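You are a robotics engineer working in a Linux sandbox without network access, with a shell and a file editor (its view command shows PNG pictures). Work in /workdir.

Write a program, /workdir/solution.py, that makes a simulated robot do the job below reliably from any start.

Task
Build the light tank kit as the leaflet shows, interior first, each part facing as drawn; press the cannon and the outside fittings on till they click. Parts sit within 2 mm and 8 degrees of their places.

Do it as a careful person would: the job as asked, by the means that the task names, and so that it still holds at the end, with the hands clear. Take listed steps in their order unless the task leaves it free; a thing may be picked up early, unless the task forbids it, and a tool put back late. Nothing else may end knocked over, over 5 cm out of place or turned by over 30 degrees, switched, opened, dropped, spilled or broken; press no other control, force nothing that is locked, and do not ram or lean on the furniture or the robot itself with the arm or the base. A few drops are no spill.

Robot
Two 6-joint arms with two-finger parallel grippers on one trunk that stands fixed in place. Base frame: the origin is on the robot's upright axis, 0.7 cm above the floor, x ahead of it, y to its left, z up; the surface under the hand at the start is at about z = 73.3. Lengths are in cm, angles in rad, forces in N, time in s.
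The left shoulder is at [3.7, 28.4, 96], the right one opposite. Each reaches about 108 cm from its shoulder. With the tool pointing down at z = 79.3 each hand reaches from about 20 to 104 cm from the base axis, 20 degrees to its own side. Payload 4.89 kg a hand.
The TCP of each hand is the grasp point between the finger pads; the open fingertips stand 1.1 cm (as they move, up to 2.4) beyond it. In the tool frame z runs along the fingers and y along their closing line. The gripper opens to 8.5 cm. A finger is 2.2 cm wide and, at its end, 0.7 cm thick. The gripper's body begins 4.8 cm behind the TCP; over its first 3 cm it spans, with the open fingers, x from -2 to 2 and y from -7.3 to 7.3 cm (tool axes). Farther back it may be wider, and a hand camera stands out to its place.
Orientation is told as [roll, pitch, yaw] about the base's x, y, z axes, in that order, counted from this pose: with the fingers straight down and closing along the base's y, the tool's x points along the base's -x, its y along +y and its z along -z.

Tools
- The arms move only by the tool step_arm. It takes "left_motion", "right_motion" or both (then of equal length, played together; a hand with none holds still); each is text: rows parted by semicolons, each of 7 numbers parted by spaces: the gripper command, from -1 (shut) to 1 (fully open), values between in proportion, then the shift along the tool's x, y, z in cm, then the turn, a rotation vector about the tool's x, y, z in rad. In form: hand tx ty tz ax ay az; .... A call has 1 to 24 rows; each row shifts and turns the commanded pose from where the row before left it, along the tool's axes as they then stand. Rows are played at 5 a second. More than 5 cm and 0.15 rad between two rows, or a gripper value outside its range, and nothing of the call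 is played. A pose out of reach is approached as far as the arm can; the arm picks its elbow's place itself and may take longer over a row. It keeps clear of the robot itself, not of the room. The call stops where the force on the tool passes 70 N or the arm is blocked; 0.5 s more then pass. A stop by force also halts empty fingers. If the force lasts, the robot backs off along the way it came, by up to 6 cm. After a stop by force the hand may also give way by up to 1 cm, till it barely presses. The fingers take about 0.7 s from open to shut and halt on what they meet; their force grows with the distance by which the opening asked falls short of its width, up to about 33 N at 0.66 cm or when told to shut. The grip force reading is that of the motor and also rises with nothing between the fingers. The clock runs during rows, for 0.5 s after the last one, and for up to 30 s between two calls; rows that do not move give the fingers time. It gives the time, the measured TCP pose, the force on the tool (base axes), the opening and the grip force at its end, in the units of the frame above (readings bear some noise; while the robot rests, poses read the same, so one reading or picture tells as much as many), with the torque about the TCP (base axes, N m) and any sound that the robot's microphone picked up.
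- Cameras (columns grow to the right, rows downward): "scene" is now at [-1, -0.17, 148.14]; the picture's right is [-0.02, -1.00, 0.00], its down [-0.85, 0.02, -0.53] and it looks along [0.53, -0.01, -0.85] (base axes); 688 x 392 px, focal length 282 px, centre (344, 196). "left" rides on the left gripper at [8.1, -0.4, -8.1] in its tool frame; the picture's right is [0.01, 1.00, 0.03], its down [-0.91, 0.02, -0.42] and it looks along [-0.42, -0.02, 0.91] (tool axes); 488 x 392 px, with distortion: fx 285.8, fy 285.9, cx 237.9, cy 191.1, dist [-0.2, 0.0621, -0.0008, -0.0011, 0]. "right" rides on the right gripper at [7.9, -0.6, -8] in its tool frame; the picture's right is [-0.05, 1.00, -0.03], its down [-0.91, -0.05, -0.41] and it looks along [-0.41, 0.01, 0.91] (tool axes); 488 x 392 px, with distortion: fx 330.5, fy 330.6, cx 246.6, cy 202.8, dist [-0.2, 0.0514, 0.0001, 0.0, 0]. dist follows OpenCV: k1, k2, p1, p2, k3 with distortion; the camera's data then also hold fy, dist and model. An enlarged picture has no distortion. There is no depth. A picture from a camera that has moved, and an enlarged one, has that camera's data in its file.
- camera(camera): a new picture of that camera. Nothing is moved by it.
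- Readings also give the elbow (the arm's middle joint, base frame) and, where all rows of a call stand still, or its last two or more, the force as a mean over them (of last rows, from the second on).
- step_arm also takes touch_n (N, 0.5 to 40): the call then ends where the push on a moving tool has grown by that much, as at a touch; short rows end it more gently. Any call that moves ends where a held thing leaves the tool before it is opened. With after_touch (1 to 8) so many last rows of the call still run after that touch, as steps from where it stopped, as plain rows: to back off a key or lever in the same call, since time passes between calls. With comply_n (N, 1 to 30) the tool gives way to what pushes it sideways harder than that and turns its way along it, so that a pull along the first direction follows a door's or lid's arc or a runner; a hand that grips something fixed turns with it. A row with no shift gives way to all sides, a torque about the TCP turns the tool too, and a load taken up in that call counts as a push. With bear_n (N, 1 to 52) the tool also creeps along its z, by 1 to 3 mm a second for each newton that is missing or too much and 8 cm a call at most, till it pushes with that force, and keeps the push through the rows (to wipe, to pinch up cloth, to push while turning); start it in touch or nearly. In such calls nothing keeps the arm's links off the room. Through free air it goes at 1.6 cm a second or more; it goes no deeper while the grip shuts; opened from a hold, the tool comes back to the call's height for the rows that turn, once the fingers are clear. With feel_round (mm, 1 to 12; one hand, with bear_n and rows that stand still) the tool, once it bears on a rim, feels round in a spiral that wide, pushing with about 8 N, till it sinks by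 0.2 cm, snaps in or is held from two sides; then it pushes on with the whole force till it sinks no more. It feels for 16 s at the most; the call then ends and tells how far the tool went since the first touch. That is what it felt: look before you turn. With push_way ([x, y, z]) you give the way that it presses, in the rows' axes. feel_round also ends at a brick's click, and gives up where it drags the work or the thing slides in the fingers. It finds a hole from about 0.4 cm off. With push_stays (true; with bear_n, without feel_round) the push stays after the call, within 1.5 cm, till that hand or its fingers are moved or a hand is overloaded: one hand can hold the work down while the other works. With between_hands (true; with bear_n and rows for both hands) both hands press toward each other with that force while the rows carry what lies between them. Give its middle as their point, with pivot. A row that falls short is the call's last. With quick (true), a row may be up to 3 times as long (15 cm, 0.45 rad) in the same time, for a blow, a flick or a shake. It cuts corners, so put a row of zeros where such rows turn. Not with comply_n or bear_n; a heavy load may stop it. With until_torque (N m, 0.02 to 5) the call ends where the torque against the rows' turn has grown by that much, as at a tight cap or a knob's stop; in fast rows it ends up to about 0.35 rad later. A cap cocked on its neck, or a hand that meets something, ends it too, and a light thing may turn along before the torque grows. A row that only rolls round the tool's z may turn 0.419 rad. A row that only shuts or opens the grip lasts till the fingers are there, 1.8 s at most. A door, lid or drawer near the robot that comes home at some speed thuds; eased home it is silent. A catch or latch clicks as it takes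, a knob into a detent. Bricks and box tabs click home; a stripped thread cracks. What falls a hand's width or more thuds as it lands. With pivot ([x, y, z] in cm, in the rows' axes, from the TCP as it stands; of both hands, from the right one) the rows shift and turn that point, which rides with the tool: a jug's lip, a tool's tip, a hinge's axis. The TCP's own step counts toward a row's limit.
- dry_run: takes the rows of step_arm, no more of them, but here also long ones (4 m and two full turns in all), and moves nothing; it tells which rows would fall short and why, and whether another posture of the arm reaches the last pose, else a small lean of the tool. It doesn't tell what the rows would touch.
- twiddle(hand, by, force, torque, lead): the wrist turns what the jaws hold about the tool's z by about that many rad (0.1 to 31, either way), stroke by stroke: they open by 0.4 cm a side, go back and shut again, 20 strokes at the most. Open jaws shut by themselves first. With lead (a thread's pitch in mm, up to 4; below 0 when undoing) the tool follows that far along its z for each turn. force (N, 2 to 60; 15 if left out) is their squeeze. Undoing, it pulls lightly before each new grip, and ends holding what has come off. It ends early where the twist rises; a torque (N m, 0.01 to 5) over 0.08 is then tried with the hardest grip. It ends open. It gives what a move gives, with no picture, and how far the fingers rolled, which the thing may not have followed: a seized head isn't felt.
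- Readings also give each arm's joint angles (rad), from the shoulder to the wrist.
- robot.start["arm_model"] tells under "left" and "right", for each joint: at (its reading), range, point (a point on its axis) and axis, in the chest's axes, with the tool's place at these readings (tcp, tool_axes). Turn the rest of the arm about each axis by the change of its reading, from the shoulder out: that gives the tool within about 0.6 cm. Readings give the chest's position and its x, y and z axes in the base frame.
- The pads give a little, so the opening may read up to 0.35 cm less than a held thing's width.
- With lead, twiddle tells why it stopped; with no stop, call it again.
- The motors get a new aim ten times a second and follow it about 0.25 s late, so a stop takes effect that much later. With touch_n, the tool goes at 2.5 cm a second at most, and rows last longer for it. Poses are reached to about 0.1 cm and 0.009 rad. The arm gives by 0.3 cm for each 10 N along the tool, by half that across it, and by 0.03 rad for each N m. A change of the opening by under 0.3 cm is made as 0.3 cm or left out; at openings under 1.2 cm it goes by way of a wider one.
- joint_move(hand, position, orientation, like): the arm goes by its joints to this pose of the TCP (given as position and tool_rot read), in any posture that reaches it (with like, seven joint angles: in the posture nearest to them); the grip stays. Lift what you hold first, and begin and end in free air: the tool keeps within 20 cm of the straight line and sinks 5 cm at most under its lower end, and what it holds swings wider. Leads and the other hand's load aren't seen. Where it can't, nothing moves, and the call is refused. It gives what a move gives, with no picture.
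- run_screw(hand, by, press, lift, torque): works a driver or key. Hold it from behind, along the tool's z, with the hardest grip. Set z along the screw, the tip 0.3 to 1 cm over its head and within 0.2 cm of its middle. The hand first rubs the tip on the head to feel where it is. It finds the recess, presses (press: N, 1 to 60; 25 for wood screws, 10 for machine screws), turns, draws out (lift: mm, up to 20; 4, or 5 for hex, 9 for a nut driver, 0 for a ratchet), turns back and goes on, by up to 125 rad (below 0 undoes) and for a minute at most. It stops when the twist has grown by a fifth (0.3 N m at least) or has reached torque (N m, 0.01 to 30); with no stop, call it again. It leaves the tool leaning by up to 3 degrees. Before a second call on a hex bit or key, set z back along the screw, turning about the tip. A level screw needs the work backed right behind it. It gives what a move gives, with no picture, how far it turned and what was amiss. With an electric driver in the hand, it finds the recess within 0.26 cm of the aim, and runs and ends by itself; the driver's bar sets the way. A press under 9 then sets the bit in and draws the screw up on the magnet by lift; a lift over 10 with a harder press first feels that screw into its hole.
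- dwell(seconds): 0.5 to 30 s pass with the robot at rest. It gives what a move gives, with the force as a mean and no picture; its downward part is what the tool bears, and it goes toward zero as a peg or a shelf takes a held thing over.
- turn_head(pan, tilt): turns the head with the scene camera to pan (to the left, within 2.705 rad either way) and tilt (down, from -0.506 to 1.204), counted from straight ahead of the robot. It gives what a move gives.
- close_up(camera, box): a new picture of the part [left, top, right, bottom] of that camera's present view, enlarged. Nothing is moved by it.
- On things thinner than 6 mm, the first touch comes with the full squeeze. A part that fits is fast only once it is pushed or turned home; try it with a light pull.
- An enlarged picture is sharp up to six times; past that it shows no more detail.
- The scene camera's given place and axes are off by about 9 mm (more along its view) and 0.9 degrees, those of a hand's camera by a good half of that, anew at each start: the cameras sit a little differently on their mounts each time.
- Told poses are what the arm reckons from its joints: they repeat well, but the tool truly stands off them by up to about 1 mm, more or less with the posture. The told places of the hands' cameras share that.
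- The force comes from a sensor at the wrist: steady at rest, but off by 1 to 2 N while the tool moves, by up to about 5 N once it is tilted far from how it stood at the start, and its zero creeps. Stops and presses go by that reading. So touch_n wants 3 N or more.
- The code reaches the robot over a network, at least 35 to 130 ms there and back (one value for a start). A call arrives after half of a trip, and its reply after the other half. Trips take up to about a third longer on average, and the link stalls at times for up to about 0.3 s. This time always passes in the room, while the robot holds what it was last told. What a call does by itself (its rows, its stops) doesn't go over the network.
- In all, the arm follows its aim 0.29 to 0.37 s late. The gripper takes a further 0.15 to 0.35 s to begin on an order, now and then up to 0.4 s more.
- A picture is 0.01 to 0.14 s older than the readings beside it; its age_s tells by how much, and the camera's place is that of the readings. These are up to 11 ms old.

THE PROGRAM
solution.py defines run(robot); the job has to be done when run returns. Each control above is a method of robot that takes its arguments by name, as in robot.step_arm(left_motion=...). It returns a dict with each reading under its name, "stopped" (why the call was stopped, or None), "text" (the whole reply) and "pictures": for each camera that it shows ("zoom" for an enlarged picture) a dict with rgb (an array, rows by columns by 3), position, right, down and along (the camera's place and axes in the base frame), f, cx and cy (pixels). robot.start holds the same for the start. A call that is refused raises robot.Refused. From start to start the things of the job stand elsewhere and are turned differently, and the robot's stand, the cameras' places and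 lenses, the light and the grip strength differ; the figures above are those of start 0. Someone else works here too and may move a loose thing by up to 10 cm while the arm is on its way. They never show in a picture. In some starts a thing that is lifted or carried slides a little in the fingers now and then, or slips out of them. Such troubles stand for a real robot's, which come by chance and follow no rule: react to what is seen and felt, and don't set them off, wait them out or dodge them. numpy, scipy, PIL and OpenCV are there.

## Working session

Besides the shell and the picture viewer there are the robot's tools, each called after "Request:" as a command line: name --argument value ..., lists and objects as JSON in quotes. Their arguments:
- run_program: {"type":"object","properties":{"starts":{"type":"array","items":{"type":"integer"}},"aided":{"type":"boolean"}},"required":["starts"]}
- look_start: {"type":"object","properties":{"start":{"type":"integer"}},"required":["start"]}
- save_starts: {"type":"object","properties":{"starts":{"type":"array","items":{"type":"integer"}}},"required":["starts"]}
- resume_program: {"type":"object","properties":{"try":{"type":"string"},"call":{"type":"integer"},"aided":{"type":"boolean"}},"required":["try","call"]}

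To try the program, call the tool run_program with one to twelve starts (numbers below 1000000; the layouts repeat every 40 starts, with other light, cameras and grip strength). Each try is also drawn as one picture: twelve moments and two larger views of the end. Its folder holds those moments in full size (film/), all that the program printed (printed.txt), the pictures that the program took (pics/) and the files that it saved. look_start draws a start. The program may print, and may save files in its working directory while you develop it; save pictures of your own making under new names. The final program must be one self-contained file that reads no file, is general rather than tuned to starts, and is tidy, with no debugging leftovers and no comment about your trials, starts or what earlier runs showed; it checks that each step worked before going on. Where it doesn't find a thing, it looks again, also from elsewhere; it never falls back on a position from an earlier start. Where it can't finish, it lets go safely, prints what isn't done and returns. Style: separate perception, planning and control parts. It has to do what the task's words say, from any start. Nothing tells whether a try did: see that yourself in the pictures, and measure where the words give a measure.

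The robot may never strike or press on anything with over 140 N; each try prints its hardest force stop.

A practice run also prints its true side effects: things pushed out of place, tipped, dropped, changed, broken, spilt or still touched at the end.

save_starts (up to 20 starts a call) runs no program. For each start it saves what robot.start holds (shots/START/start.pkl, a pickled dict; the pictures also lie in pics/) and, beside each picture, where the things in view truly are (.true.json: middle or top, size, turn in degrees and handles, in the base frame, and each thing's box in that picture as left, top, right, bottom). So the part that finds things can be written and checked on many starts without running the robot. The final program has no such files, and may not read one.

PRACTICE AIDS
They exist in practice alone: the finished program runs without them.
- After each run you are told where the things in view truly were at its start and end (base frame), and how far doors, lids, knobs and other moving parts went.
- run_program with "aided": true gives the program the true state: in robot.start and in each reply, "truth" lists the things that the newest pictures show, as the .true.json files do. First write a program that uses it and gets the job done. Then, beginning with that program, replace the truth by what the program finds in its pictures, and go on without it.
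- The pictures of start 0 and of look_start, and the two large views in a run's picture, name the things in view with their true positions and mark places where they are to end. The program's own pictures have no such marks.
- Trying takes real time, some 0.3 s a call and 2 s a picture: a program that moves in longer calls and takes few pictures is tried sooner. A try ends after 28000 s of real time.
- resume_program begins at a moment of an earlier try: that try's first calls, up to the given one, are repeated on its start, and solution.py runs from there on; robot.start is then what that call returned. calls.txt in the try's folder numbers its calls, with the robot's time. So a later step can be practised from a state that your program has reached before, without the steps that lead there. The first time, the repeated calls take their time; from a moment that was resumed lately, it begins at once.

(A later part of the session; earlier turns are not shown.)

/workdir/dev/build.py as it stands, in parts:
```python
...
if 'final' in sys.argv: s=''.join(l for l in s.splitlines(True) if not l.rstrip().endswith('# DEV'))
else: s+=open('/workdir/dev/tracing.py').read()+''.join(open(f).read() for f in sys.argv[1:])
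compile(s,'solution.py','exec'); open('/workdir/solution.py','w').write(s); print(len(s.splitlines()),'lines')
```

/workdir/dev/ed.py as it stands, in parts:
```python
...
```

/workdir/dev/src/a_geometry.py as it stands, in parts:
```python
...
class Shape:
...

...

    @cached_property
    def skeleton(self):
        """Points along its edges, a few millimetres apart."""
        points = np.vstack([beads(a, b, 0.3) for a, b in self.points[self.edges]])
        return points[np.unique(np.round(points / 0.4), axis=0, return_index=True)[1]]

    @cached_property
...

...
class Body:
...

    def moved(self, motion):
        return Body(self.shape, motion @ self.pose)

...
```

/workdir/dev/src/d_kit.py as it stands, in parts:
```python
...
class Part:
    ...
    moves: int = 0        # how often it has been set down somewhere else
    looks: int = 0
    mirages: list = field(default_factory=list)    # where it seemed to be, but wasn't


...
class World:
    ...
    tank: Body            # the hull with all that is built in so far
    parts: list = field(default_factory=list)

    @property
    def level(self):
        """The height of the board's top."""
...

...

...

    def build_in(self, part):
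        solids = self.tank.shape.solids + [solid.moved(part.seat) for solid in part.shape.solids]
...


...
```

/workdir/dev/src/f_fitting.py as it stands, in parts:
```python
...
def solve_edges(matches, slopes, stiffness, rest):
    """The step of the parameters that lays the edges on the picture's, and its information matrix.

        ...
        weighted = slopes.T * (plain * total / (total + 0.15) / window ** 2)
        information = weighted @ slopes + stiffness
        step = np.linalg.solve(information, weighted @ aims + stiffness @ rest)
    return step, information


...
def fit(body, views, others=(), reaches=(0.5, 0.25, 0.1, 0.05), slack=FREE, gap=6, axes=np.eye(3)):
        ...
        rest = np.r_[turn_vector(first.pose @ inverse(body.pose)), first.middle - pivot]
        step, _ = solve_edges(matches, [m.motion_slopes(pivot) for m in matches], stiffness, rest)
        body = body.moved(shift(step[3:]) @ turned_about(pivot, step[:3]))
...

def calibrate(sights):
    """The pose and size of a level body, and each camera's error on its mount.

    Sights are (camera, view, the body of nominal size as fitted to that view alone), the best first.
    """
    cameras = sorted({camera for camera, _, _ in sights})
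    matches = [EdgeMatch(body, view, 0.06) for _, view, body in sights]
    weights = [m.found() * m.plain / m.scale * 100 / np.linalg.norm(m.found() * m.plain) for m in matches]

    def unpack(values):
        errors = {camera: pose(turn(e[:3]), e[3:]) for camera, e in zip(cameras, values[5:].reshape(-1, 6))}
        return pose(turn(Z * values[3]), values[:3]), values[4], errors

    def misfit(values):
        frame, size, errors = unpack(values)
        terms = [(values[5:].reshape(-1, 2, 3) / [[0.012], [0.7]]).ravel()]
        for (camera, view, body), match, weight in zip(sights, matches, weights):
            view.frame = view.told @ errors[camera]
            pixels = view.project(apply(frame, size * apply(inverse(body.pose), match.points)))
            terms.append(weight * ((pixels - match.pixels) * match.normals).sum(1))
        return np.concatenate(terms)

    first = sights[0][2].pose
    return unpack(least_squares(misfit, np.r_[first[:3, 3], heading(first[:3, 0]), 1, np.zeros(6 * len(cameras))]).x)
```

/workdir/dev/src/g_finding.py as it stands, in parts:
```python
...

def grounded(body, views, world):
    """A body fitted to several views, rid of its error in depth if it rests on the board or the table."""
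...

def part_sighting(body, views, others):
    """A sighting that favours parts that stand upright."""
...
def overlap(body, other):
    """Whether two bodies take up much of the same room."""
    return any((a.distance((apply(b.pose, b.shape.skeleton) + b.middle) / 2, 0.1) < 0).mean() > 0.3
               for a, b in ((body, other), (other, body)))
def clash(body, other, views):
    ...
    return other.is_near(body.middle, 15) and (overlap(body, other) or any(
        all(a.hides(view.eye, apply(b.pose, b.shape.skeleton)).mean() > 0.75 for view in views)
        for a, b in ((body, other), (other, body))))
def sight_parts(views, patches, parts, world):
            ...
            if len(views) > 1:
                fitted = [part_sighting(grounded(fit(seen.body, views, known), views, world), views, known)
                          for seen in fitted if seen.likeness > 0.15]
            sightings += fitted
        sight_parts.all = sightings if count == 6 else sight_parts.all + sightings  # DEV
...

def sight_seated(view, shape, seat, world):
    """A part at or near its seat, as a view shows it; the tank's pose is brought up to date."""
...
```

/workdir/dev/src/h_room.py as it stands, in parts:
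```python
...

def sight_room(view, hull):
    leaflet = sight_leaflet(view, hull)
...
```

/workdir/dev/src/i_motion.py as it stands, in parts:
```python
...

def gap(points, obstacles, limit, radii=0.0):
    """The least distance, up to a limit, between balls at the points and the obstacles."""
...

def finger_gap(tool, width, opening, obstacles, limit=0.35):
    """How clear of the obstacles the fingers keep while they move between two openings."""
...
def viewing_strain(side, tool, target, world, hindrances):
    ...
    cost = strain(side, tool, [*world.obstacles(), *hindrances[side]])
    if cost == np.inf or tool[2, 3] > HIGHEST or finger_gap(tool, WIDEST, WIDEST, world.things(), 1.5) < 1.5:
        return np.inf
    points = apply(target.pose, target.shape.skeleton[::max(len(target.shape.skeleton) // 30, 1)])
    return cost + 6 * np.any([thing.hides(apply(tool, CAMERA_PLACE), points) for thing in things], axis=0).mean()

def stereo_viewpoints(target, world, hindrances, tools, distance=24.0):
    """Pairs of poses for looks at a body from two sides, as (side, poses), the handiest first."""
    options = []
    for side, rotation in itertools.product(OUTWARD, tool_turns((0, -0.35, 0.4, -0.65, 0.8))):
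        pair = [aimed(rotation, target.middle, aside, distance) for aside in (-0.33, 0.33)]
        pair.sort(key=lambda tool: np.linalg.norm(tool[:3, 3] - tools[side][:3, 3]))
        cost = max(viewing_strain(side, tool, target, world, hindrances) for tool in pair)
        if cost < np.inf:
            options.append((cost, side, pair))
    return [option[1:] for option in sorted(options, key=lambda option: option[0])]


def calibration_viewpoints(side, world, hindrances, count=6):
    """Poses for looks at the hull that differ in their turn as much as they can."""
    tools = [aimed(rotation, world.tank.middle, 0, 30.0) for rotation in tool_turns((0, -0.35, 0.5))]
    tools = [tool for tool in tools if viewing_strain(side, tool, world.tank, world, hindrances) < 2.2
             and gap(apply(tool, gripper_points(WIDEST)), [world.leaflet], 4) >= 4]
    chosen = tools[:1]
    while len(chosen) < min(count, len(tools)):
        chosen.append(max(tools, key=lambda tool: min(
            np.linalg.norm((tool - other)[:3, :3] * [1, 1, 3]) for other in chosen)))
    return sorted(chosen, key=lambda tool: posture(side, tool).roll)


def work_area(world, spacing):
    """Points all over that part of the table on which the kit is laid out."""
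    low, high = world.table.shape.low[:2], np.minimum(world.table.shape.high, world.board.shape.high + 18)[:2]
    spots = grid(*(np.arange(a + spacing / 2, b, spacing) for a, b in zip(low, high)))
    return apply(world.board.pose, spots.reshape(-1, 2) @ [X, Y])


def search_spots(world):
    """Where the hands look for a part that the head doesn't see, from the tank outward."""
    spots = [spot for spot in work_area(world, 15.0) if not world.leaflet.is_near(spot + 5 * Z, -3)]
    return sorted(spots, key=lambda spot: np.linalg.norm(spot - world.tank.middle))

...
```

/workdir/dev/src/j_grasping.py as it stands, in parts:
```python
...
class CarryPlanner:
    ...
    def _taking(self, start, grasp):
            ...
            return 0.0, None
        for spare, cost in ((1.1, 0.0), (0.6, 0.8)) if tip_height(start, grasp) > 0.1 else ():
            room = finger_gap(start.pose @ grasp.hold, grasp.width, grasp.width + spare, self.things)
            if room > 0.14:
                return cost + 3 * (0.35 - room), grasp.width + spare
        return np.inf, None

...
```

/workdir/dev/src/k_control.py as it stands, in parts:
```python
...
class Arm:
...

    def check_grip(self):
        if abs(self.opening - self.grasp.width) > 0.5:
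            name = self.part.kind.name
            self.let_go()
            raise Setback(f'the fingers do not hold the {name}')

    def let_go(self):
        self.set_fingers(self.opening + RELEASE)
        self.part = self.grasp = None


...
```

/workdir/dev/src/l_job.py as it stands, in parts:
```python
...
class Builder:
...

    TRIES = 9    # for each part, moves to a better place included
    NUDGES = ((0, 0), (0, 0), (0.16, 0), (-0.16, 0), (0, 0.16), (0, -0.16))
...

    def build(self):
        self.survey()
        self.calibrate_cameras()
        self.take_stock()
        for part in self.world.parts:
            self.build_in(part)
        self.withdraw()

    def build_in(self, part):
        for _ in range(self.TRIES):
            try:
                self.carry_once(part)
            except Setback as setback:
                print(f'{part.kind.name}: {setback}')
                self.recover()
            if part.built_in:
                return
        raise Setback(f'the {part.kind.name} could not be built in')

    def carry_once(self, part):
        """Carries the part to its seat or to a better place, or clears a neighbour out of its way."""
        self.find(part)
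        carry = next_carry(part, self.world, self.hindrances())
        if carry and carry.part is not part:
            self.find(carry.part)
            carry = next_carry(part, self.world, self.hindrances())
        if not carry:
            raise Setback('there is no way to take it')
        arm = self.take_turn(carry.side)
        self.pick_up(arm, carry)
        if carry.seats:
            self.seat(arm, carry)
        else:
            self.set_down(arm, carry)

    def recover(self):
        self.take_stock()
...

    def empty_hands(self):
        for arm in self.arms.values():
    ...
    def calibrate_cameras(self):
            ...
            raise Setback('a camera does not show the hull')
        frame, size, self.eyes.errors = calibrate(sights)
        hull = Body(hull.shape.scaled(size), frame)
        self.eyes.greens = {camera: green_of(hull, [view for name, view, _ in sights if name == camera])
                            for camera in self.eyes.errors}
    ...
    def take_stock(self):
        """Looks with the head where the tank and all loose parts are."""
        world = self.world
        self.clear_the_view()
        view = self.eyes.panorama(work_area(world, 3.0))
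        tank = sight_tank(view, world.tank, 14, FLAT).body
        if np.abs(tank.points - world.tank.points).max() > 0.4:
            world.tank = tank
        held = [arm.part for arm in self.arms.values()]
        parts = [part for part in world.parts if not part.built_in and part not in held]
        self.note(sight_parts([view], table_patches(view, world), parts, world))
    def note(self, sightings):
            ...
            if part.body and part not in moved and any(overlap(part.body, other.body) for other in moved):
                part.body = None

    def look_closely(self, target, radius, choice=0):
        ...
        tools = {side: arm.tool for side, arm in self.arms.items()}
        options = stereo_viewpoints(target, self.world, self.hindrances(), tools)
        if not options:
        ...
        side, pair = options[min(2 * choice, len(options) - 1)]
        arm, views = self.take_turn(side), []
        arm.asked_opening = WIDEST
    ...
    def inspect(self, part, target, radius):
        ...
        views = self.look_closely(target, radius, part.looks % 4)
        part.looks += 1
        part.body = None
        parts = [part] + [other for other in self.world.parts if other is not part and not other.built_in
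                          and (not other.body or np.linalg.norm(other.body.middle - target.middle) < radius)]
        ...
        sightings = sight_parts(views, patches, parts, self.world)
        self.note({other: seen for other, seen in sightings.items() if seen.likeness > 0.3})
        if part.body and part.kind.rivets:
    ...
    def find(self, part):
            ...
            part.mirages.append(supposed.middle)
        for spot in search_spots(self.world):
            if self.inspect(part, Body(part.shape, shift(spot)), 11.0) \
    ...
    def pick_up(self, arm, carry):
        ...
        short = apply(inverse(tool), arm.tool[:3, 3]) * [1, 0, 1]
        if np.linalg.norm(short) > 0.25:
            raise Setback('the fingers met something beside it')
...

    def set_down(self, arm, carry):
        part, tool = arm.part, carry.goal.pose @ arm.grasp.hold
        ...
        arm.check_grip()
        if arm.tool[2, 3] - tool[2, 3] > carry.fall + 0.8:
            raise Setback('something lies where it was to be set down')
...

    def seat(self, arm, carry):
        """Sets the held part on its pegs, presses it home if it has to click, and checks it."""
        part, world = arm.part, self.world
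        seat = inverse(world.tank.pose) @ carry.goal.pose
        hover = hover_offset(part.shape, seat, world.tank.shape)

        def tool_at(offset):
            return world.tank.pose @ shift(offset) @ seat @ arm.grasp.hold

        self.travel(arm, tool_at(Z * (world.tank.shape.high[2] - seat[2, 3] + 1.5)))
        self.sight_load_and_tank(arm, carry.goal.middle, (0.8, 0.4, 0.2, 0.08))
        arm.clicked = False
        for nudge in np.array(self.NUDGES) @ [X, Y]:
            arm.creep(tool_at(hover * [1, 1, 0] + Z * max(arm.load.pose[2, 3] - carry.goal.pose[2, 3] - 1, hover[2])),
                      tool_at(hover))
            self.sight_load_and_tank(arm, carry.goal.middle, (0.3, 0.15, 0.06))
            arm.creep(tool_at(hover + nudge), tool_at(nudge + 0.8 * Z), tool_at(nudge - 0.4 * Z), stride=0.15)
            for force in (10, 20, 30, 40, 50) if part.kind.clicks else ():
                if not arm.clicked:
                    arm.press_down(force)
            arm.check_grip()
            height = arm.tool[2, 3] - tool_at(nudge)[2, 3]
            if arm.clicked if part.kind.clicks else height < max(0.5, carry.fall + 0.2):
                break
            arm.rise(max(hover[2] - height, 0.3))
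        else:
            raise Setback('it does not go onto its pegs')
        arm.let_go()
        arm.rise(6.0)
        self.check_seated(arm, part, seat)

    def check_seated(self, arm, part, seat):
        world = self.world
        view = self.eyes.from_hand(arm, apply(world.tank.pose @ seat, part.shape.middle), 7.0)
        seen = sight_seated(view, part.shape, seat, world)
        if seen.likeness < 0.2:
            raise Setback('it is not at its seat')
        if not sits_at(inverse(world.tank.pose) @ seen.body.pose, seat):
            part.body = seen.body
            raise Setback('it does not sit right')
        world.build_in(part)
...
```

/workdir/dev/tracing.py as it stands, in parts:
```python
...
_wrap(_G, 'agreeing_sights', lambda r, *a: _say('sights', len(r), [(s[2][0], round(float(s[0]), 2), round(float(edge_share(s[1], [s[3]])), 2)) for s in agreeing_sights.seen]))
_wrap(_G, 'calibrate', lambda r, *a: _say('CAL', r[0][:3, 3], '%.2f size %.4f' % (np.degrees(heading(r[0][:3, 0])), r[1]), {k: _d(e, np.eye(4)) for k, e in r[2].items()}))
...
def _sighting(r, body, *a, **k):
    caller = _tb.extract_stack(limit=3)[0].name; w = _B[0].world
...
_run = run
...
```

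View /workdir/dev/v/a.png

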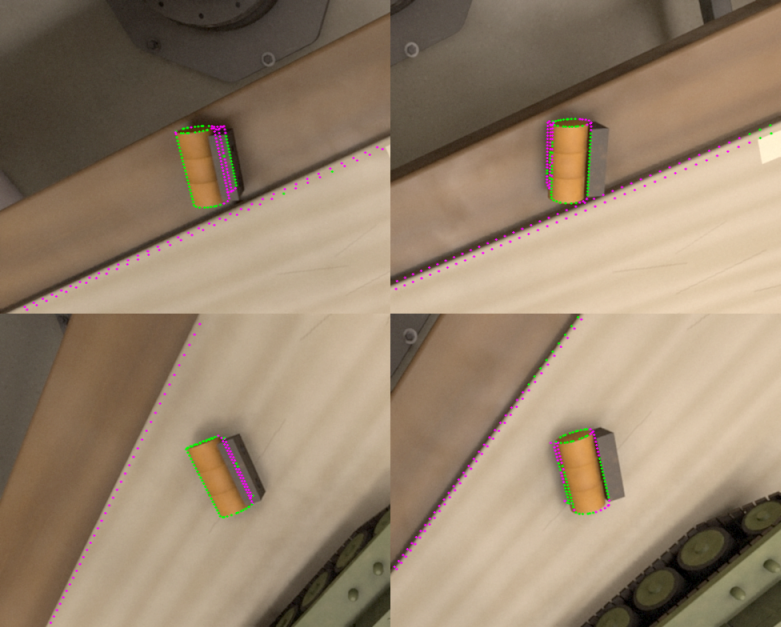

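```bash
cd /workdir/dev; cat > t20.py <<'E'
from lib import *
R=rec('012_start5'); ims=[]
for n in (166,):
    V=[recview(R[n-1]),recview(R[n])]; W=recworld(R[n]); part=[p for p in W.parts if p.kind.name=='drum' and not p.built_in][0]; b=part.body
    b=fit(b,V,[W.board]); print(b.middle,b.points[:,2].min(),W.table.pose[2,3],edge_share(b,V,(),4),paint_share(b,V),[v.grain for v in V],[v.pixels_per_cm(b.middle) for v in V])
    for v in V:
        c=fit(b,[v],[W.board]); print(c.middle,edge_share(c,[v],(),4))
        x,y=v.project(b.middle).astype(int); ims.append(draw(v,[b],k=3)[3*y-240:3*y+240,3*x-200:3*x+200])
mont(ims,2,'v/a.png')
E
python t20.py
```

```text
[28.195  6.729 75.084] 74.19275889455024 74.02330865214215 0.7741904459175012 0.8823633988470886 [np.float32(0.8307805), np.float32(0.90631723)] [np.float64(25.08318900064157), np.float64(25.89062047588152)]
[28.316  6.521 74.728] 0.7054291526183387
[28.199  6.729 75.095] 0.6955722815446547
```

View /workdir/dev/v/a.png

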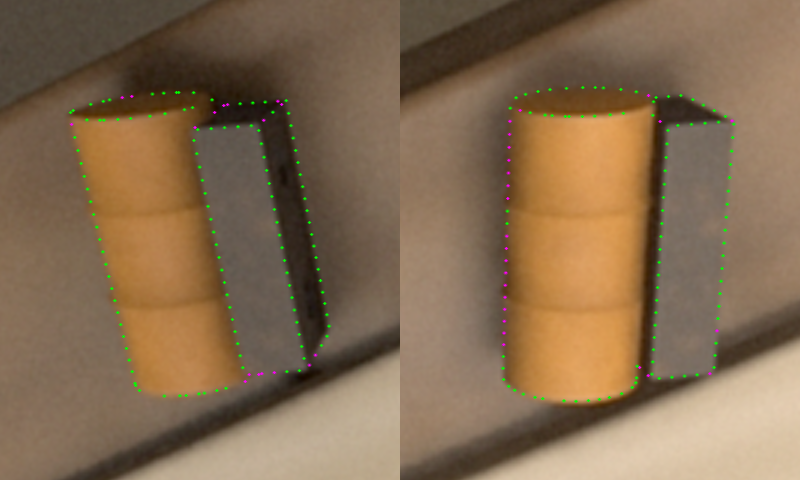

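```bash
cd /workdir/dev; cat > t21.py <<'E'
from lib import *
R=rec('012_start17')
for n in (243,244,245,246,258,259,270,271):
    p=R[n]; print(n,p['cam'],p['where'][-6:-1],{k:a[0][:3,3].round(1) for k,a in p['state']['arms'].items()})
p=R[271]; W=recworld(p); h=[q for q in W.parts if q.kind.name=='hatch'][0]; print(h.body and h.body.middle)
A={k:a[0] for k,a in p['state']['arms'].items()}; other={'left':'right','right':'left'}
rest={k:resting_pose(k,W,h.body.middle) for k in OUTWARD}; H={k:arm_bodies(other[k],rest[other[k]],8.5) for k in OUTWARD}
vp=stereo_viewpoints(h.body,W,H,A); print({k:r[:3,3] for k,r in rest.items()},len(vp))
for k,pr in vp[:7:2]: print(k,pr[0][:3,3],np.degrees(tilt(pr[0])),posture(k,pr[0])[:3],route(k,A[k],pr[0],gripper_points(8.5),W,H[k]) is None,route(other[k],A[other[k]],rest[other[k]],gripper_points(8.5),W,arm_bodies(k,A[k],8.5)) is None)
E
python t21.py
```

```text
243 scene ['build_in', 'recover', 'take_stock', 'panorama', '_enlarged'] {'left': array([ 35. ,  34.2, 110.1]), 'right': array([ 45., -34., 110.])}
244 left ['find', 'inspect', 'look_closely', 'from_hand', '_enlarged'] {'left': array([86.8, 28. , 88.2]), 'right': array([ 30., -40., 108.])}
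245 left ['find', 'inspect', 'look_closely', 'from_hand', '_enlarged'] {'left': array([99.3, 35.2, 88.1]), 'right': array([ 30., -40., 108.])}
246 scene ['build_in', 'carry_once', 'find', 'take_stock', 'panorama'] {'left': array([ 35. ,  33.8, 110. ]), 'right': array([ 45.1, -34.1, 110. ])}
258 left ['find', 'inspect', 'look_closely', 'from_hand', '_enlarged'] {'left': array([72.1, 46.3, 89.8]), 'right': array([ 29.9, -40. , 108.1])}
259 scene ['build', 'build_in', 'recover', 'take_stock', 'panorama'] {'left': array([ 34.9,  33.9, 109.9]), 'right': array([ 45., -34., 110.])}
270 scene ['build_in', 'recover', 'take_stock', 'panorama', '_enlarged'] {'left': array([ 34.9,  33.9, 109.9]), 'right': array([ 45., -34., 110.])}
271 left ['find', 'inspect', 'look_closely', 'from_hand', '_enlarged'] {'left': array([72.2, 46.2, 89.7]), 'right': array([ 30., -40., 108.])}
[79.528 48.967 75.841]
{'left': array([ 30.,  40., 108.]), 'right': array([ 30., -40., 108.])} 19
left [73.543 54.067 89.76 ] 0.0 (np.float64(0.3733511555646326), np.float64(0.07860916800791186), np.float64(0.673846395631965)) True False
left [72.119 46.333 89.76 ] 0.0 (np.float64(0.26908399749109946), np.float64(-0.0021856288393006483), np.float64(1.8253111049020958)) False False
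left [71.795 45.532 89.404] 20.053522829578817 (np.float64(0.13223883555983468), np.float64(-0.034888143293360485), np.float64(1.430131577496982)) False False
left [71.113 49.859 89.404] 20.053522829578817 (np.float64(0.23262239188801534), np.float64(-0.2032614179245866), np.float64(0.783320261642462)) True False
```

```bash
cd /workdir/dev; cat > e_.py <<'E'
from ed import *
# perception
sub('g','''                fitted = [part_sighting(grounded(fit(seen.body, views, known), views, world), views, known)
                          for seen in fitted if seen.likeness > 0.15]
''','''                starts = [seen.body for seen in fitted if seen.likeness > 0.15]
                starts += [part.body for part in parts if part.shape is shape and part.body]
                fitted = [stereo_sighting(body, views, world, known) for body in starts]
''')
between('g','def grounded(','def part_sighting(','''def stereo_sighting(body, views, world, others):
    """A body fitted to several views. It is less likely the more it floats or is sunk into something."""
    likeness, body = part_sighting(fit(body, views, others), views, others)
    unfooted = gap(body.skeleton, [world.table, *others], 1.0)
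    lowest = body.points[:, 2].min()
    for level in (world.level, world.table.pose[2, 3]):
        if abs(level - lowest) < 0.3:
            body = slid_to(body, np.mean([view.eye for view in views], axis=0), level)
    return Sighting(likeness / (1 + (unfooted / 0.42) ** 4), body)


''')
sub('a','''    def moved(self, motion):
        return Body(''','''    @cached_property
    def skeleton(self):
        return apply(self.pose, self.shape.skeleton)

    def moved(self, motion):
        return Body(''')
sub('g','(apply(b.pose, b.shape.skeleton) + b.middle)','(b.skeleton + b.middle)')
sub('g','a.hides(view.eye, apply(b.pose, b.shape.skeleton))','a.hides(view.eye, b.skeleton)')
sub('i','apply(target.pose, target.shape.skeleton[::max(len(target.shape.skeleton) // 30, 1)])','target.skeleton[::max(len(target.skeleton) // 30, 1)]')
s=open('src/i_motion.py').read(); i=s.index('def gap('); j=s.index('def finger_gap'); open('src/i_motion.py','w').write(s[:i]+s[j:]); open('src/a_geometry.py','a').write(s[i:j])
sub('h','''def sight_room(''','''def trimmed(board, view, others):
    """The board with each of its sides moved onto its edge in a close view."""
    for reach in (0.7, 0.3):
        match = EdgeMatch(board, view, reach, others)
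        sides = np.array([board.shape.low, board.shape.high])[:, :2]
        on_side = np.abs(apply(inverse(board.pose), match.points)[:, None, :2] - sides) < 0.01
        slopes = (on_side * (match.gradients @ board.pose[:3, :2])[:, None]).reshape(-1, 4)
        slopes = np.column_stack([slopes, match.motion_slopes(board.pose[:3, 3])[:, 2]])
        step = solve_edges([match], [slopes], np.diag([4, 4, 4, 4, 1e4]), np.zeros(5))
        top = block('lining', *(sides + step[:4].reshape(2, 2)).T, (-BOARD_THICKNESS, 0))
        board = Body(Shape([top]), board.pose @ pose(turn(Z * step[4])))
    return board


def sight_room(''')
sub('f','''    return step, information
''','''    return step
''')
sub('f','step, _ = solve_edges','step = solve_edges')
sub('f',"lays the edges on the picture's, and its information matrix.","lays the edges on the picture's.")
sub('f','''        information = weighted @ slopes + stiffness
        step = np.linalg.solve(information, weighted''','''        step = np.linalg.solve(weighted @ slopes + stiffness, weighted''')
between('f','def calibrate(sights)',None,'''def calibrate(sights):
    """The pose and size of a level body, each camera's error on its mount, and the worst view's misfit.

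    Sights are (camera, view, the body of nominal size as fitted to that view alone), the best first.
    """
    cameras = sorted({camera for camera, _, _ in sights})
    matches = [EdgeMatch(body, view, 0.06) for _, view, body in sights]
    weights = [unit(match.found() * match.plain) / match.scale for match in matches]

    def unpack(values):
        errors = {camera: pose(turn(e[:3]), e[3:]) for camera, e in zip(cameras, values[5:].reshape(-1, 6))}
        return pose(turn(Z * values[3]), values[:3]), values[4], errors

    def misfits(frame, size, errors):
        for (camera, view, body), match, weight in zip(sights, matches, weights):
            view.frame = view.told @ errors[camera]
            pixels = view.project(apply(frame, size * apply(inverse(body.pose), match.points)))
            yield weight * ((pixels - match.pixels) * match.normals).sum(1)

    def terms(values):
        return np.concatenate([(values[5:].reshape(-1, 2, 3) / [[1.2], [70]]).ravel(), *misfits(*unpack(values))])

    first = sights[0][2].pose
    result = unpack(least_squares(terms, np.r_[first[:3, 3], heading(first[:3, 0]), 1, np.zeros(6 * len(cameras))]).x)
    return (*result, max(map(np.linalg.norm, misfits(*result))))


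''')
between('g','def sight_seated(',None,'''def sight_seated(views, part, world):
    """Whether views show a part at its seat, and its likeliest pose; the tank's is brought up to date."""
    world.tank = fit(world.tank, views, [world.seated(part)], (0.4, 0.2, 0.08), LEVEL)
    seated, askew = (sighting(fit(world.seated(part), views, [world.tank], reaches, slack, 4), views, [world.tank])
                     for reaches, slack in (((0.15, 0.08, 0.05), STANDING), ((0.6, 0.4, 0.2, 0.1, 0.05), FREE)))
    likeness, body = askew if askew.likeness > 1.15 * seated.likeness + 0.03 else seated
    sight_seated.seen = seated, askew  # DEV
    if likeness < 0.3:
        return False, None
    off = inverse(world.seated(part).pose) @ body.pose
    return np.linalg.norm(off[:3, 3] * [1, 1, 0.7]) < 0.2 and np.linalg.norm(turn_vector(off)) < np.radians(8), body


''')
sub('d','''    parts: list = field(default_factory=list)

    @property''','''    parts: list = field(default_factory=list)
    misgrips: list = field(default_factory=list)    # tool poses at which a grasp has failed

    @property''')
sub('d','''    def build_in(self''','''    def seated(self, part):
        return Body(part.shape, self.tank.pose @ part.seat)

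    def build_in(self''')
# planning
sub('i','finger_gap(tool, WIDEST, WIDEST, world.things(), 1.5) < 1.5','finger_gap(tool, WIDEST, WIDEST, world.obstacles(), 1.5) < 1.5')
between('i','def stereo_viewpoints','def work_area','''def stereo_viewpoints(target, world, hindrances, tools, distance=24.0):
    """Yields pairs of poses for looks at a body from two sides, as (side, poses), the handiest first."""
    options = []
    for side, rotation in itertools.product(OUTWARD, tool_turns((0, -0.35, 0.4, -0.65, 0.8))):
        pair = [aimed(rotation, target.middle, aside, distance) for aside in (-0.33, 0.33)]
        pair.sort(key=lambda tool: np.linalg.norm(tool[:3, 3] - tools[side][:3, 3]))
        cost = max(viewing_strain(side, tool, target, world, hindrances) for tool in pair)
        if cost < np.inf:
            options.append((cost, side, pair))
    for _, side, pair in sorted(options, key=lambda option: option[0]):
        if all(route(side, start, goal, gripper_points(WIDEST), world, hindrances[side])
               for start, goal in zip([tools[side], *pair], pair)):
            yield side, pair


def calibration_viewpoints(side, world, hindrances):
    """Poses for looks at the hull from near and far, which differ in their turn as much as they can."""
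    chosen = []
    for aside, distance in ((-0.25, 24), (0.3, 37), (0.25, 24), (-0.3, 37), (0, 22), (0.3, 29), (-0.3, 29)):
        tools = [aimed(rotation, world.tank.middle, aside, distance) for rotation in tool_turns((0, -0.35, 0.5))]
        tools.sort(key=lambda tool: -min((np.linalg.norm((tool - other)[:3, :3] * [1, 1, 3]) for other in chosen),
                                         default=0))
        chosen += itertools.islice((tool for tool in tools
                                    if viewing_strain(side, tool, world.tank, world, hindrances) < 2.2
                                    and gap(apply(tool, gripper_points(WIDEST)), [world.leaflet], 4) >= 4), 1)
    return sorted(chosen, key=lambda tool: posture(side, tool).roll)


''')
sub('j','''        for spare, cost in ((1.1, 0.0), (0.6, 0.8)) if tip_height(start, grasp) > 0.1 else ():
            room = finger_gap(start.pose @ grasp.hold, grasp.width, grasp.width + spare, self.things)
            if room > 0.14:
                return cost + 3 * (0.35 - room), grasp.width + spare
''','''        tool = start.pose @ grasp.hold
        doubt = sum(1.5 * (tool[:3, 1] @ failed[:3, 1]) ** 8 * np.exp(-np.square(tool - failed)[:3, 3].sum())
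                    for failed in self.world.misgrips)
        for spare, cost in ((1.1, 0.0), (0.6, 0.8)) if tip_height(start, grasp) > 0.1 else ():
            room = finger_gap(tool, grasp.width, grasp.width + spare, self.things)
            if room > 0.14:
                return doubt + cost + 3 * (0.35 - room), grasp.width + spare
''')
# control
between('k','    def check_grip(self):','    def let_go','''    def check_grip(self):
        if self.opening < 0.3:
            self.part.lost_at = self.load.middle
            self.let_go()
            raise Setback('it has slipped from the fingers')
        if abs(self.opening - self.grasp.width) > 0.35:
            self.grasp = Grasp(self.grasp.hold, self.opening)
            raise Setback('it has turned in the fingers')

''')
sub('d','''    looks: int = 0
''','''    looks: int = 0
    lost_at: np.ndarray = None
''')
sub('i','''def search_spots(world):
    """Where the hands look for a part that the head doesn't see, from the tank outward."""
''','''def search_spots(world, part):
    """Where the hands look for a part that the head doesn't see, from where it was lost outward."""
    start = np.r_[(world.tank.middle if part.lost_at is None else part.lost_at)[:2], world.level]
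''')
sub('i','return sorted(spots, key=lambda spot: np.linalg.norm(spot - world.tank.middle))','return [start] + sorted(spots, key=lambda spot: np.linalg.norm(spot - start))')
# job
sub('l','TRIES = 9 ','TRIES = 12')
between('l','    def build(self):','    def carry_once','''    def build(self):
        self.get_bearings()
        self.take_stock()
        for part in self.world.parts:
            self.build_in(part)
        self.withdraw()

    def get_bearings(self):
        for _ in range(3):
            try:
                self.survey()
                return self.calibrate_cameras()
            except Setback as setback:
                print(f'hull: {setback}')
        raise Setback('the hull could not be measured')

    def build_in(self, part):
        upset = False
        for _ in range(self.TRIES):
            try:
                if upset:
                    self.take_stock()
                    self.empty_hands()
                upset = False
                self.carry_once(part)
            except Setback as setback:
                print(f'{part.kind.name}: {setback}')
                upset = True
            if part.built_in:
                return
        raise Setback(f'the {part.kind.name} could not be built in')

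''')
between('l','    def recover(self)','    def empty_hands','')
sub('l','''        frame, size, self.eyes.errors = calibrate(sights)
        hull = Body(hull.shape.scaled(size), frame)
''','''        frame, size, errors, misfit = calibrate(sights)
        if misfit > 0.15:
            raise Setback('its views do not agree')
        hull = Body(hull.shape.scaled(size), frame)
        self.eyes.errors = errors
''')
sub('l','''            world.tank = tank
        held =''','''            world.tank = tank
        world.board = trimmed(world.board, view, world.things())
        held =''')
between('l','        options = stereo_viewpoints(','        arm, views = self.take_turn','''        options = list(itertools.islice(stereo_viewpoints(target, self.world, self.hindrances(), tools), 2 * choice + 1))
        if not options:
            return []
        side, pair = options[-1]
''')
sub('l','''        part.looks += 1
        part.body = None
''','''        part.looks += 1
''')
sub('l','''        self.note({other: seen''','''        part.body = None
        self.note({other: seen''')
sub('l','search_spots(self.world)','search_spots(self.world, part)')
between('l','        if np.linalg.norm(short) > 0.25:','    def set_down','''        if np.linalg.norm(short) < 0.25:
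            arm.set_fingers(0)
        if abs(arm.opening - grasp.width) > 0.25:
            world.misgrips.append(tool)
            arm.set_fingers(carry.opening)
            raise Setback('the fingers did not get hold of it')
        arm.part, arm.grasp = part, Grasp(grasp.hold @ shift(short), grasp.width)
        part.body = None

''')
sub('l','> carry.fall + 0.8:','> 2.0:')
between('l','    def seat(self, arm, carry):','def run(robot)','''    def seat(self, arm, carry):
        """Sets the held part on its pegs, presses it home if it has to click, and checks it."""
        part, world = arm.part, self.world
        seat = inverse(world.tank.pose) @ carry.goal.pose
        hover = hover_offset(part.shape, seat, world.tank.shape)

        def tool_at(offset):
            return world.tank.pose @ shift(offset) @ seat @ arm.grasp.hold

        def height():
            return arm.tool[2, 3] - tool_at(0 * Z)[2, 3]

        self.travel(arm, tool_at(Z * (world.tank.shape.high[2] - seat[2, 3] + 1.5)))
        self.sight_load_and_tank(arm, carry.goal.middle, (0.8, 0.4, 0.2, 0.08))
        arm.clicked = False
        for nudge in np.array(self.NUDGES) @ [X, Y]:
            arm.creep(tool_at(hover * [1, 1, 0] + Z * max(height() - 1, hover[2])), tool_at(hover))
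            self.sight_load_and_tank(arm, carry.goal.middle, (0.3, 0.15, 0.06))
            arm.creep(tool_at(hover + nudge), tool_at(nudge + 0.8 * Z), tool_at(nudge - 0.4 * Z), stride=0.15)
            if height() > 1.2:
                raise Setback('it meets something over its seat')
            for force in (10, 20, 30, 40, 50) if part.kind.clicks else ():
                if not arm.clicked and (force <= 30 or height() < 0.3):
                    arm.press_down(force)
            arm.check_grip()
            if arm.clicked if part.kind.clicks else height() < max(0.5, carry.fall + 0.2):
                break
            arm.rise(max(hover[2] - height(), 0.3))
        else:
            raise Setback('it does not go onto its pegs')
        part.lost_at = arm.load.middle
        arm.let_go()
        arm.rise(6.0)
        self.check_seated(arm, part)

    def check_seated(self, arm, part):
        """Books a part as built in if it shows at its seat, at a glance or else at a closer look."""
        target = self.world.seated(part)
        views = [self.eyes.from_hand(arm, target.middle, 7.0)]
        sits, part.body = sight_seated(views, part, self.world)
        if not sits:
            sits, part.body = sight_seated(views + self.look_closely(target, 7.0), part, self.world)
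        if not sits:
            raise Setback('it does not sit right')
        self.world.build_in(part)


''')
sub('l','''        world = self.world
        view = self.eyes.from_hand(arm, point, 8.0)
''','''        world = self.world
        arm.check_grip()
        view = self.eyes.from_hand(arm, point, 8.0)
''')
sub('tracing.py',"'%.2f size %.4f' % (np.degrees(heading(r[0][:3, 0])), r[1])","'%.2f size %.4f misfit %.3f' % (np.degrees(heading(r[0][:3, 0])), r[1], r[3])")
between('tracing.py',"_wrap(_G, 'sight_seated'",'def _sighting',"""_wrap(_G, 'sight_seated', lambda r, v, p, w: _say('  seated' + ' NOT' * (not r[0]), ' | '.join('%.2f %s' % (s.likeness, _d(s.body.pose, w.seated(p).pose)) + '*' * (s.body is r[1]) for s in sight_seated.seen)))
_wrap(_G, 'trimmed', lambda r, b, *a: _say(' trim', (r.shape.bounds - b.shape.bounds)[0, :, :2].ravel(), _d(r.pose, b.pose)))
""")
E
python e_.py; python t19.py 012_start5 166,189 drum | cut -c1-100; python build.py
```

```text
was [28.282  6.734 74.873] [-0.45  -0.892  0.026] [([28.2, 6.6, 75.0], -26.0, 86)]
  0.57 [28.234  6.7   74.915] [-0.447 -0.893  0.058] 0.45
  0.57 [28.234  6.7   74.915] [-0.447 -0.893  0.058] 0.45
  0.57 [28.234  6.7   74.915] [-0.447 -0.893  0.058] 0.45
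  0.57 [28.234  6.7   74.915] [-0.447 -0.893  0.058] 0.45
  0.24 [28.039  6.523 74.936] [-0.029 -0.033  0.999] 0.52
  0.24 [28.039  6.523 74.936] [-0.029 -0.033  0.999] 0.52
was [34.239 -1.803 76.117] [0. 0. 1.] [([34.7, -1.4, 75.8], -42.0, 86)]
  0.60 [34.806 -1.342 75.77 ] [-0.667 -0.743  0.061] 0.42
  0.60 [34.806 -1.342 75.77 ] [-0.667 -0.743  0.061] 0.42
  0.60 [34.806 -1.342 75.77 ] [-0.667 -0.743  0.061] 0.42
  0.60 [34.806 -1.342 75.77 ] [-0.667 -0.743  0.061] 0.42
  0.25 [34.721 -1.445 76.034] [-0.427 -0.483 -0.764] 0.29
  0.21 [34.536 -1.515 75.813] [0.044 0.117 0.992] 0.57
2178 lines
```

Request:
run_program --starts '[2,3,4,6,7,8]' --aided true

```text
start 2: the program ran to its end; ended at 1313 s after 680 calls; force stops 0; side effects: none; picture: runs/013_start2/film.png
truly, at the start (base frame, cm): tank lower hull middle [72.4, -1.9, 78.2], turned -107.0 degrees; model gearbox middle [76.9, 28.0, 77.4], turned -106.0 degrees; model seat middle [59.1, -8.9, 77.6], turned -63.0 degrees; shell bin middle [72.4, -37.2, 77.5], turned -99.0 degrees; model engine middle [80.0, -17.0, 77.5], turned -52.0 degrees; model radiator middle [80.4, 34.6, 77.5], turned -10.0 degrees; model fuel cell middle [86.7, -39.9, 75.7], turned -54.0 degrees; tank nose deck middle [55.8, -39.0, 76.8], turned 93.0 degrees; tank turret deck middle [72.9, -46.3, 76.1], turned 70.0 degrees; tank grille deck middle [68.4, 31.4, 76.7], turned 117.0 degrees; tank exhaust deck middle [69.7, 22.6, 77.0], turned -67.0 degrees; tank turret middle [56.5, -26.0, 77.4], turned -89.0 degrees; model cannon middle [58.5, 20.5, 76.6], turned 97.0 degrees; tank cupola middle [58.1, 36.2, 76.6], turned 38.0 degrees; model searchlight middle [65.6, -26.8, 76.4], turned -48.0 degrees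; round tank hatch middle [78.0, 15.6, 76.4], turned 112.0 degrees
truly, at the end (base frame, cm): tank lower hull middle [72.4, -1.8, 78.2], turned -108.0 degrees; model gearbox middle [70.0, -9.7, 79.0], turned 72.0 degrees; model seat middle [70.9, -6.7, 79.2], turned -107.0 degrees; shell bin middle [72.1, -2.9, 79.1], turned -107.0 degrees; model engine middle [73.7, 2.0, 79.1], turned 73.0 degrees; model radiator middle [74.7, 5.4, 79.1], turned -106.0 degrees; model fuel cell middle [58.3, -15.4, 77.4], turned -179.0 degrees; tank nose deck middle [55.8, -39.0, 76.8], turned 93.0 degrees; tank turret deck middle [72.9, -46.3, 76.1], turned 70.0 degrees; tank grille deck middle [68.4, 31.4, 76.7], turned 117.0 degrees; tank exhaust deck middle [69.7, 22.6, 77.0], turned -67.0 degrees; tank turret middle [56.5, -26.0, 77.4], turned -89.0 degrees; model cannon middle [58.5, 20.5, 76.6], turned 97.0 degrees; tank cupola middle [58.1, 36.2, 76.6], turned 38.0 degrees; model searchlight middle [65.6, -26.8, 76.4], turned -48.0 degrees; round tank hatch middle [78.0, 15.6, 76.4], turned 112.0 degrees
Stopped: the fuel cell could not be built in. Parts not built in: fuel cell, nose deck, turret deck,

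start 3: the program ran to its end; ended at 4208 s after 1712 calls; force stops 0; side effects: none; picture: runs/013_start3/film.png
truly, at the start (base frame, cm): tank lower hull middle [69.9, -3.7, 77.5], turned -84.0 degrees; model gearbox middle [80.6, 24.6, 76.7], turned 93.0 degrees; model seat middle [59.7, 28.1, 76.9], turned -75.0 degrees; shell bin middle [78.4, -35.9, 76.8], turned -143.0 degrees; model engine middle [78.7, -42.6, 76.7], turned -110.0 degrees; model radiator middle [80.5, 30.3, 76.7], turned -90.0 degrees; model fuel cell middle [83.5, -38.1, 76.3], turned 62.0 degrees; tank nose deck middle [71.7, 26.1, 76.2], turned 69.0 degrees; tank turret deck middle [67.4, -38.9, 76.2], turned 91.0 degrees; tank grille deck middle [69.6, 17.6, 75.9], turned -105.0 degrees; tank exhaust deck middle [71.6, -25.5, 76.2], turned 39.0 degrees; tank turret middle [57.6, -30.1, 76.6], turned 108.0 degrees; model cannon middle [61.4, 17.5, 75.9], turned 90.0 degrees; tank cupola middle [56.1, 20.4, 75.7], turned -163.0 degrees; model searchlight middle [59.9, -48.2, 75.1], turned -140.0 degrees; round tank hatch middle [56.7, 13.4, 75.6], turned 55.0 degrees
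truly, at the end (base frame, cm): tank lower hull middle [69.9, -3.7, 77.5], turned -84.0 degrees; model gearbox middle [70.9, -12.5, 78.4], turned -84.0 degrees; model seat middle [59.7, 28.1, 76.9], turned -75.0 degrees; shell bin middle [78.4, -35.9, 76.8], turned -143.0 degrees; model engine middle [78.7, -42.6, 76.7], turned -110.0 degrees; model radiator middle [80.5, 30.3, 76.7], turned -90.0 degrees; model fuel cell middle [83.5, -38.1, 76.3], turned 62.0 degrees; tank nose deck middle [71.7, 26.1, 76.2], turned 69.0 degrees; tank turret deck middle [67.4, -38.9, 76.2], turned 91.0 degrees; tank grille deck middle [69.6, 17.6, 75.9], turned -105.0 degrees; tank exhaust deck middle [71.6, -25.5, 76.2], turned 39.0 degrees; tank turret middle [57.6, -30.1, 76.6], turned 108.0 degrees; model cannon middle [61.4, 17.5, 75.9], turned 90.0 degrees; tank cupola middle [56.1, 20.4, 75.7], turned -163.0 degrees; model searchlight middle [59.9, -48.2, 75.1], turned -140.0 degrees; round tank hatch middle [56.7, 13.4, 75.6], turned 55.0 degrees
Stopped: the gearbox could not be built in. Parts not built in: gearbox, seat, shell bin, engine, ra

start 4: the program ran to its end; ended at 890 s after 419 calls; force stops 0; side effects: none; picture: runs/013_start4/film.png
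truly, at the start (base frame, cm): tank lower hull middle [56.6, -2.0, 76.6], turned 82.0 degrees; model gearbox middle [62.1, 24.9, 75.8], turned 171.0 degrees; model seat middle [48.1, 39.1, 75.1], turned -81.0 degrees; shell bin middle [60.8, -37.5, 75.9], turned -158.0 degrees; model engine middle [63.7, -31.0, 75.8], turned -162.0 degrees; model radiator middle [35.8, -14.7, 75.8], turned 118.0 degrees; model fuel cell middle [61.7, 33.1, 75.8], turned 112.0 degrees; tank nose deck middle [62.5, -48.8, 74.4], turned 143.0 degrees; tank turret deck middle [50.9, -26.2, 75.3], turned -55.0 degrees; tank grille deck middle [51.6, 18.4, 75.0], turned -98.0 degrees; tank exhaust deck middle [50.5, 29.6, 75.3], turned 86.0 degrees; tank turret middle [38.0, -37.6, 75.7], turned -1.0 degrees; model cannon middle [43.7, 19.7, 75.0], turned -96.0 degrees; tank cupola middle [63.4, 37.7, 74.0], turned 175.0 degrees; model searchlight middle [49.6, -41.3, 74.3], turned -104.0 degrees; round tank hatch middle [65.2, 18.7, 74.7], turned 70.0 degrees
truly, at the end (base frame, cm): tank lower hull middle [56.6, -2.0, 76.6], turned 82.0 degrees; model gearbox middle [57.8, 6.6, 77.4], turned 82.0 degrees; model seat middle [57.4, 3.3, 77.6], turned 81.0 degrees; model engine middle [56.1, -6.0, 77.5], turned -99.0 degrees; model fuel cell middle [55.3, -11.6, 77.4], turned 82.0 degrees; tank nose deck middle [57.7, 6.2, 79.8], turned 82.0 degrees; tank turret deck middle [56.9, 0.1, 79.8], turned 82.0 degrees; tank grille deck middle [56.1, -5.5, 79.5], turned 82.0 degrees; tank exhaust deck middle [55.4, -10.9, 79.8], turned 82.0 degrees; tank turret middle [57.0, 1.2, 82.1], turned 82.0 degrees; model cannon middle [57.9, 8.0, 81.9], turned 83.0 degrees; tank cupola middle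 [55.8, -0.8, 84.0], turned -143.0 degrees; model searchlight middle [58.8, 1.1, 84.2], turned 82.0 degrees; round tank hatch middle [54.8, 7.1, 81.0], turned 87.0 degrees; model locker middle [51.0, 1.0, 79.4], turned 82.0 degrees; model fuel drum middle [49.6, -9.5, 79.8], turned 82.0 degrees

start 6: the program ran to its end; ended at 1099 s after 540 calls; force stops 0; side effects: none; picture: runs/013_start6/film.png
truly, at the start (base frame, cm): tank lower hull middle [43.9, -2.2, 77.9], turned -86.0 degrees; model gearbox middle [52.2, 29.4, 77.1], turned -111.0 degrees; model seat middle [31.2, -10.5, 77.2], turned -60.0 degrees; shell bin middle [39.9, -28.3, 77.2], turned 47.0 degrees; model engine middle [49.4, -27.3, 77.1], turned -78.0 degrees; model radiator middle [33.2, -30.6, 77.1], turned 58.0 degrees; model fuel cell middle [52.1, 34.1, 77.1], turned -113.0 degrees; tank nose deck middle [48.6, -49.0, 75.7], turned 7.0 degrees; tank turret deck middle [60.3, -47.0, 75.7], turned -107.0 degrees; tank grille deck middle [40.0, 31.2, 76.3], turned 95.0 degrees; tank exhaust deck middle [41.6, 20.9, 76.7], turned -67.0 degrees; tank turret middle [39.4, -50.0, 76.1], turned -177.0 degrees; model cannon middle [31.2, 17.1, 76.3], turned 117.0 degrees; tank cupola middle [26.8, 31.4, 76.2], turned 38.0 degrees; model searchlight middle [42.4, 36.3, 76.1], turned -69.0 degrees; round tank hatch middle [33.2, -21.3, 76.1], turned -3.0 degrees
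truly, at the end (base frame, cm): tank lower hull middle [44.0, -2.2, 77.9], turned -86.0 degrees; model gearbox middle [44.6, -10.3, 78.6], turned 94.0 degrees; model engine middle [43.7, 1.7, 78.7], turned 95.0 degrees; model fuel cell middle [43.3, 7.1, 78.6], turned 94.0 degrees; tank nose deck middle [44.6, -10.0, 80.9], turned -86.0 degrees; tank turret deck middle [44.2, -4.3, 80.9], turned -86.0 degrees; tank grille deck middle [43.8, 1.2, 80.6], turned -86.0 degrees; tank exhaust deck middle [43.3, 6.4, 81.0], turned -86.0 degrees; tank turret middle [44.3, -5.3, 83.1], turned -86.0 degrees; model cannon middle [44.7, -11.9, 82.9], turned -86.0 degrees; tank cupola middle [45.0, -3.2, 84.9], turned 4.0 degrees; model searchlight middle [42.6, -5.6, 85.1], turned -86.0 degrees; round tank hatch middle [47.5, -10.3, 82.1], turned -20.0 degrees; model locker middle [49.8, -3.8, 80.5], turned 95.0 degrees; model fuel drum middle [37.7, 5.4, 80.9], turned 94.0 degrees; model locker middle [38.5, -4.7, 80.5], turned -86.0 degrees

start 7: the program ran to its end; ended at 937 s after 439 calls; force stops 0; side effects: none; picture: runs/013_start7/film.png
truly, at the start (base frame, cm): tank lower hull middle [50.4, 0.2, 77.5], turned -91.0 degrees; model gearbox middle [55.1, 27.3, 76.7], turned -19.0 degrees; model seat middle [31.6, 3.7, 76.9], turned 137.0 degrees; shell bin middle [47.7, -35.0, 76.8], turned 118.0 degrees; model engine middle [59.1, -25.0, 76.8], turned -67.0 degrees; model radiator middle [55.4, 31.2, 76.8], turned -104.0 degrees; model fuel cell middle [64.5, -44.0, 75.9], turned 94.0 degrees; tank nose deck middle [43.7, -49.5, 75.4], turned 6.0 degrees; tank turret deck middle [46.1, 27.6, 76.3], turned -89.0 degrees; tank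 grille deck middle [47.5, 20.7, 76.0], turned -88.0 degrees; tank exhaust deck middle [50.0, -25.0, 76.4], turned 100.0 degrees; tank turret middle [34.4, -27.2, 76.7], turned 11.0 degrees; model cannon middle [40.2, 17.7, 76.0], turned -94.0 degrees; tank cupola middle [32.7, 19.9, 75.9], turned 110.0 degrees; model searchlight middle [34.5, 25.7, 75.8], turned -148.0 degrees; round tank hatch middle [36.1, -37.7, 75.8], turned -167.0 degrees
truly, at the end (base frame, cm): tank lower hull middle [50.4, 0.3, 77.5], turned -91.0 degrees; model gearbox middle [50.3, -7.4, 78.2], turned -90.0 degrees; model engine middle [50.5, 4.0, 78.3], turned 89.0 degrees; model radiator middle [50.5, 7.3, 78.3], turned 89.0 degrees; tank nose deck middle [50.3, -7.1, 80.4], turned -91.0 degrees; tank turret deck middle [50.4, -1.6, 80.4], turned -91.0 degrees; tank grille deck middle [50.5, 3.5, 80.1], turned -91.0 degrees; tank exhaust deck middle [50.5, 8.5, 80.4], turned -91.0 degrees; tank turret middle [50.4, -2.6, 82.4], turned -90.0 degrees; model cannon middle [50.3, -8.8, 82.3], turned -91.0 degrees; tank cupola middle [51.2, -0.6, 84.2], turned 135.0 degrees; model searchlight middle [48.8, -2.7, 84.4], turned -90.0 degrees; round tank hatch middle [53.0, -7.6, 81.5], turned -157.0 degrees; model locker middle [55.7, -1.7, 80.0], turned -91.0 degrees; model fuel drum middle [45.1, 8.0, 80.4], turned 90.0 degrees; model locker middle [45.0, -1.6, 80.0], turned -91.0 degrees

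start 8: the program ran to its end; ended at 271 s after 122 calls; force stops 0; side effects: none; picture: runs/013_start8/film.png
truly, at the start (base frame, cm): tank lower hull middle [67.3, -24.5, 77.0], turned -87.0 degrees; model gearbox middle [80.1, 2.4, 76.2], turned 85.0 degrees; model seat middle [53.7, -21.0, 76.3], turned 54.0 degrees; shell bin middle [74.5, -45.9, 76.3], turned -116.0 degrees; model engine middle [68.7, -72.0, 75.4], turned -115.0 degrees; model radiator middle [68.1, -43.6, 76.2], turned -105.0 degrees; model fuel cell middle [78.3, 9.4, 76.2], turned -15.0 degrees; tank nose deck middle [52.2, -65.6, 75.2], turned -99.0 degrees; tank turret deck middle [69.6, -3.5, 75.6], turned -95.0 degrees; tank grille deck middle [66.5, -51.5, 75.3], turned 85.0 degrees; tank exhaust deck middle [70.0, 5.6, 75.7], turned -95.0 degrees; tank turret middle [53.3, -48.5, 76.1], turned 11.0 degrees; model cannon middle [57.9, -4.2, 75.3], turned 93.0 degrees; tank cupola middle [52.8, -36.2, 75.2], turned 128.0 degrees; model searchlight middle [59.0, -42.0, 75.1], turned -58.0 degrees; round tank hatch middle [55.2, 2.2, 75.1], turned -82.0 degrees
truly, at the end (base frame, cm): tank lower hull middle [67.3, -24.5, 77.0], turned -87.0 degrees; model gearbox middle [80.1, 2.4, 76.2], turned 85.0 degrees; model seat middle [53.7, -21.0, 76.3], turned 54.0 degrees; shell bin middle [74.5, -45.9, 76.3], turned -116.0 degrees; model radiator middle [68.1, -43.6, 76.2], turned -105.0 degrees; model fuel cell middle [78.3, 9.4, 76.2], turned -15.0 degrees; tank nose deck middle [52.2, -65.6, 75.2], turned -99.0 degrees; tank turret deck middle [69.6, -3.5, 75.6], turned -95.0 degrees; tank grille deck middle [66.5, -51.5, 75.3], turned 85.0 degrees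; tank exhaust deck middle [70.0, 5.6, 75.7], turned -95.0 degrees; tank turret middle [53.3, -48.5, 76.1], turned 11.0 degrees; model cannon middle [57.9, -4.2, 75.3], turned 93.0 degrees; tank cupola middle [52.8, -36.2, 75.2], turned 128.0 degrees; model searchlight middle [59.0, -42.0, 75.1], turned -58.0 degrees; round tank hatch middle [55.2, 2.2, 75.1], turned -82.0 degrees; model locker middle [78.5, -4.2, 75.2], turned -62.0 degrees
Stopped: the hull could not be measured. Parts not built in: all.
```

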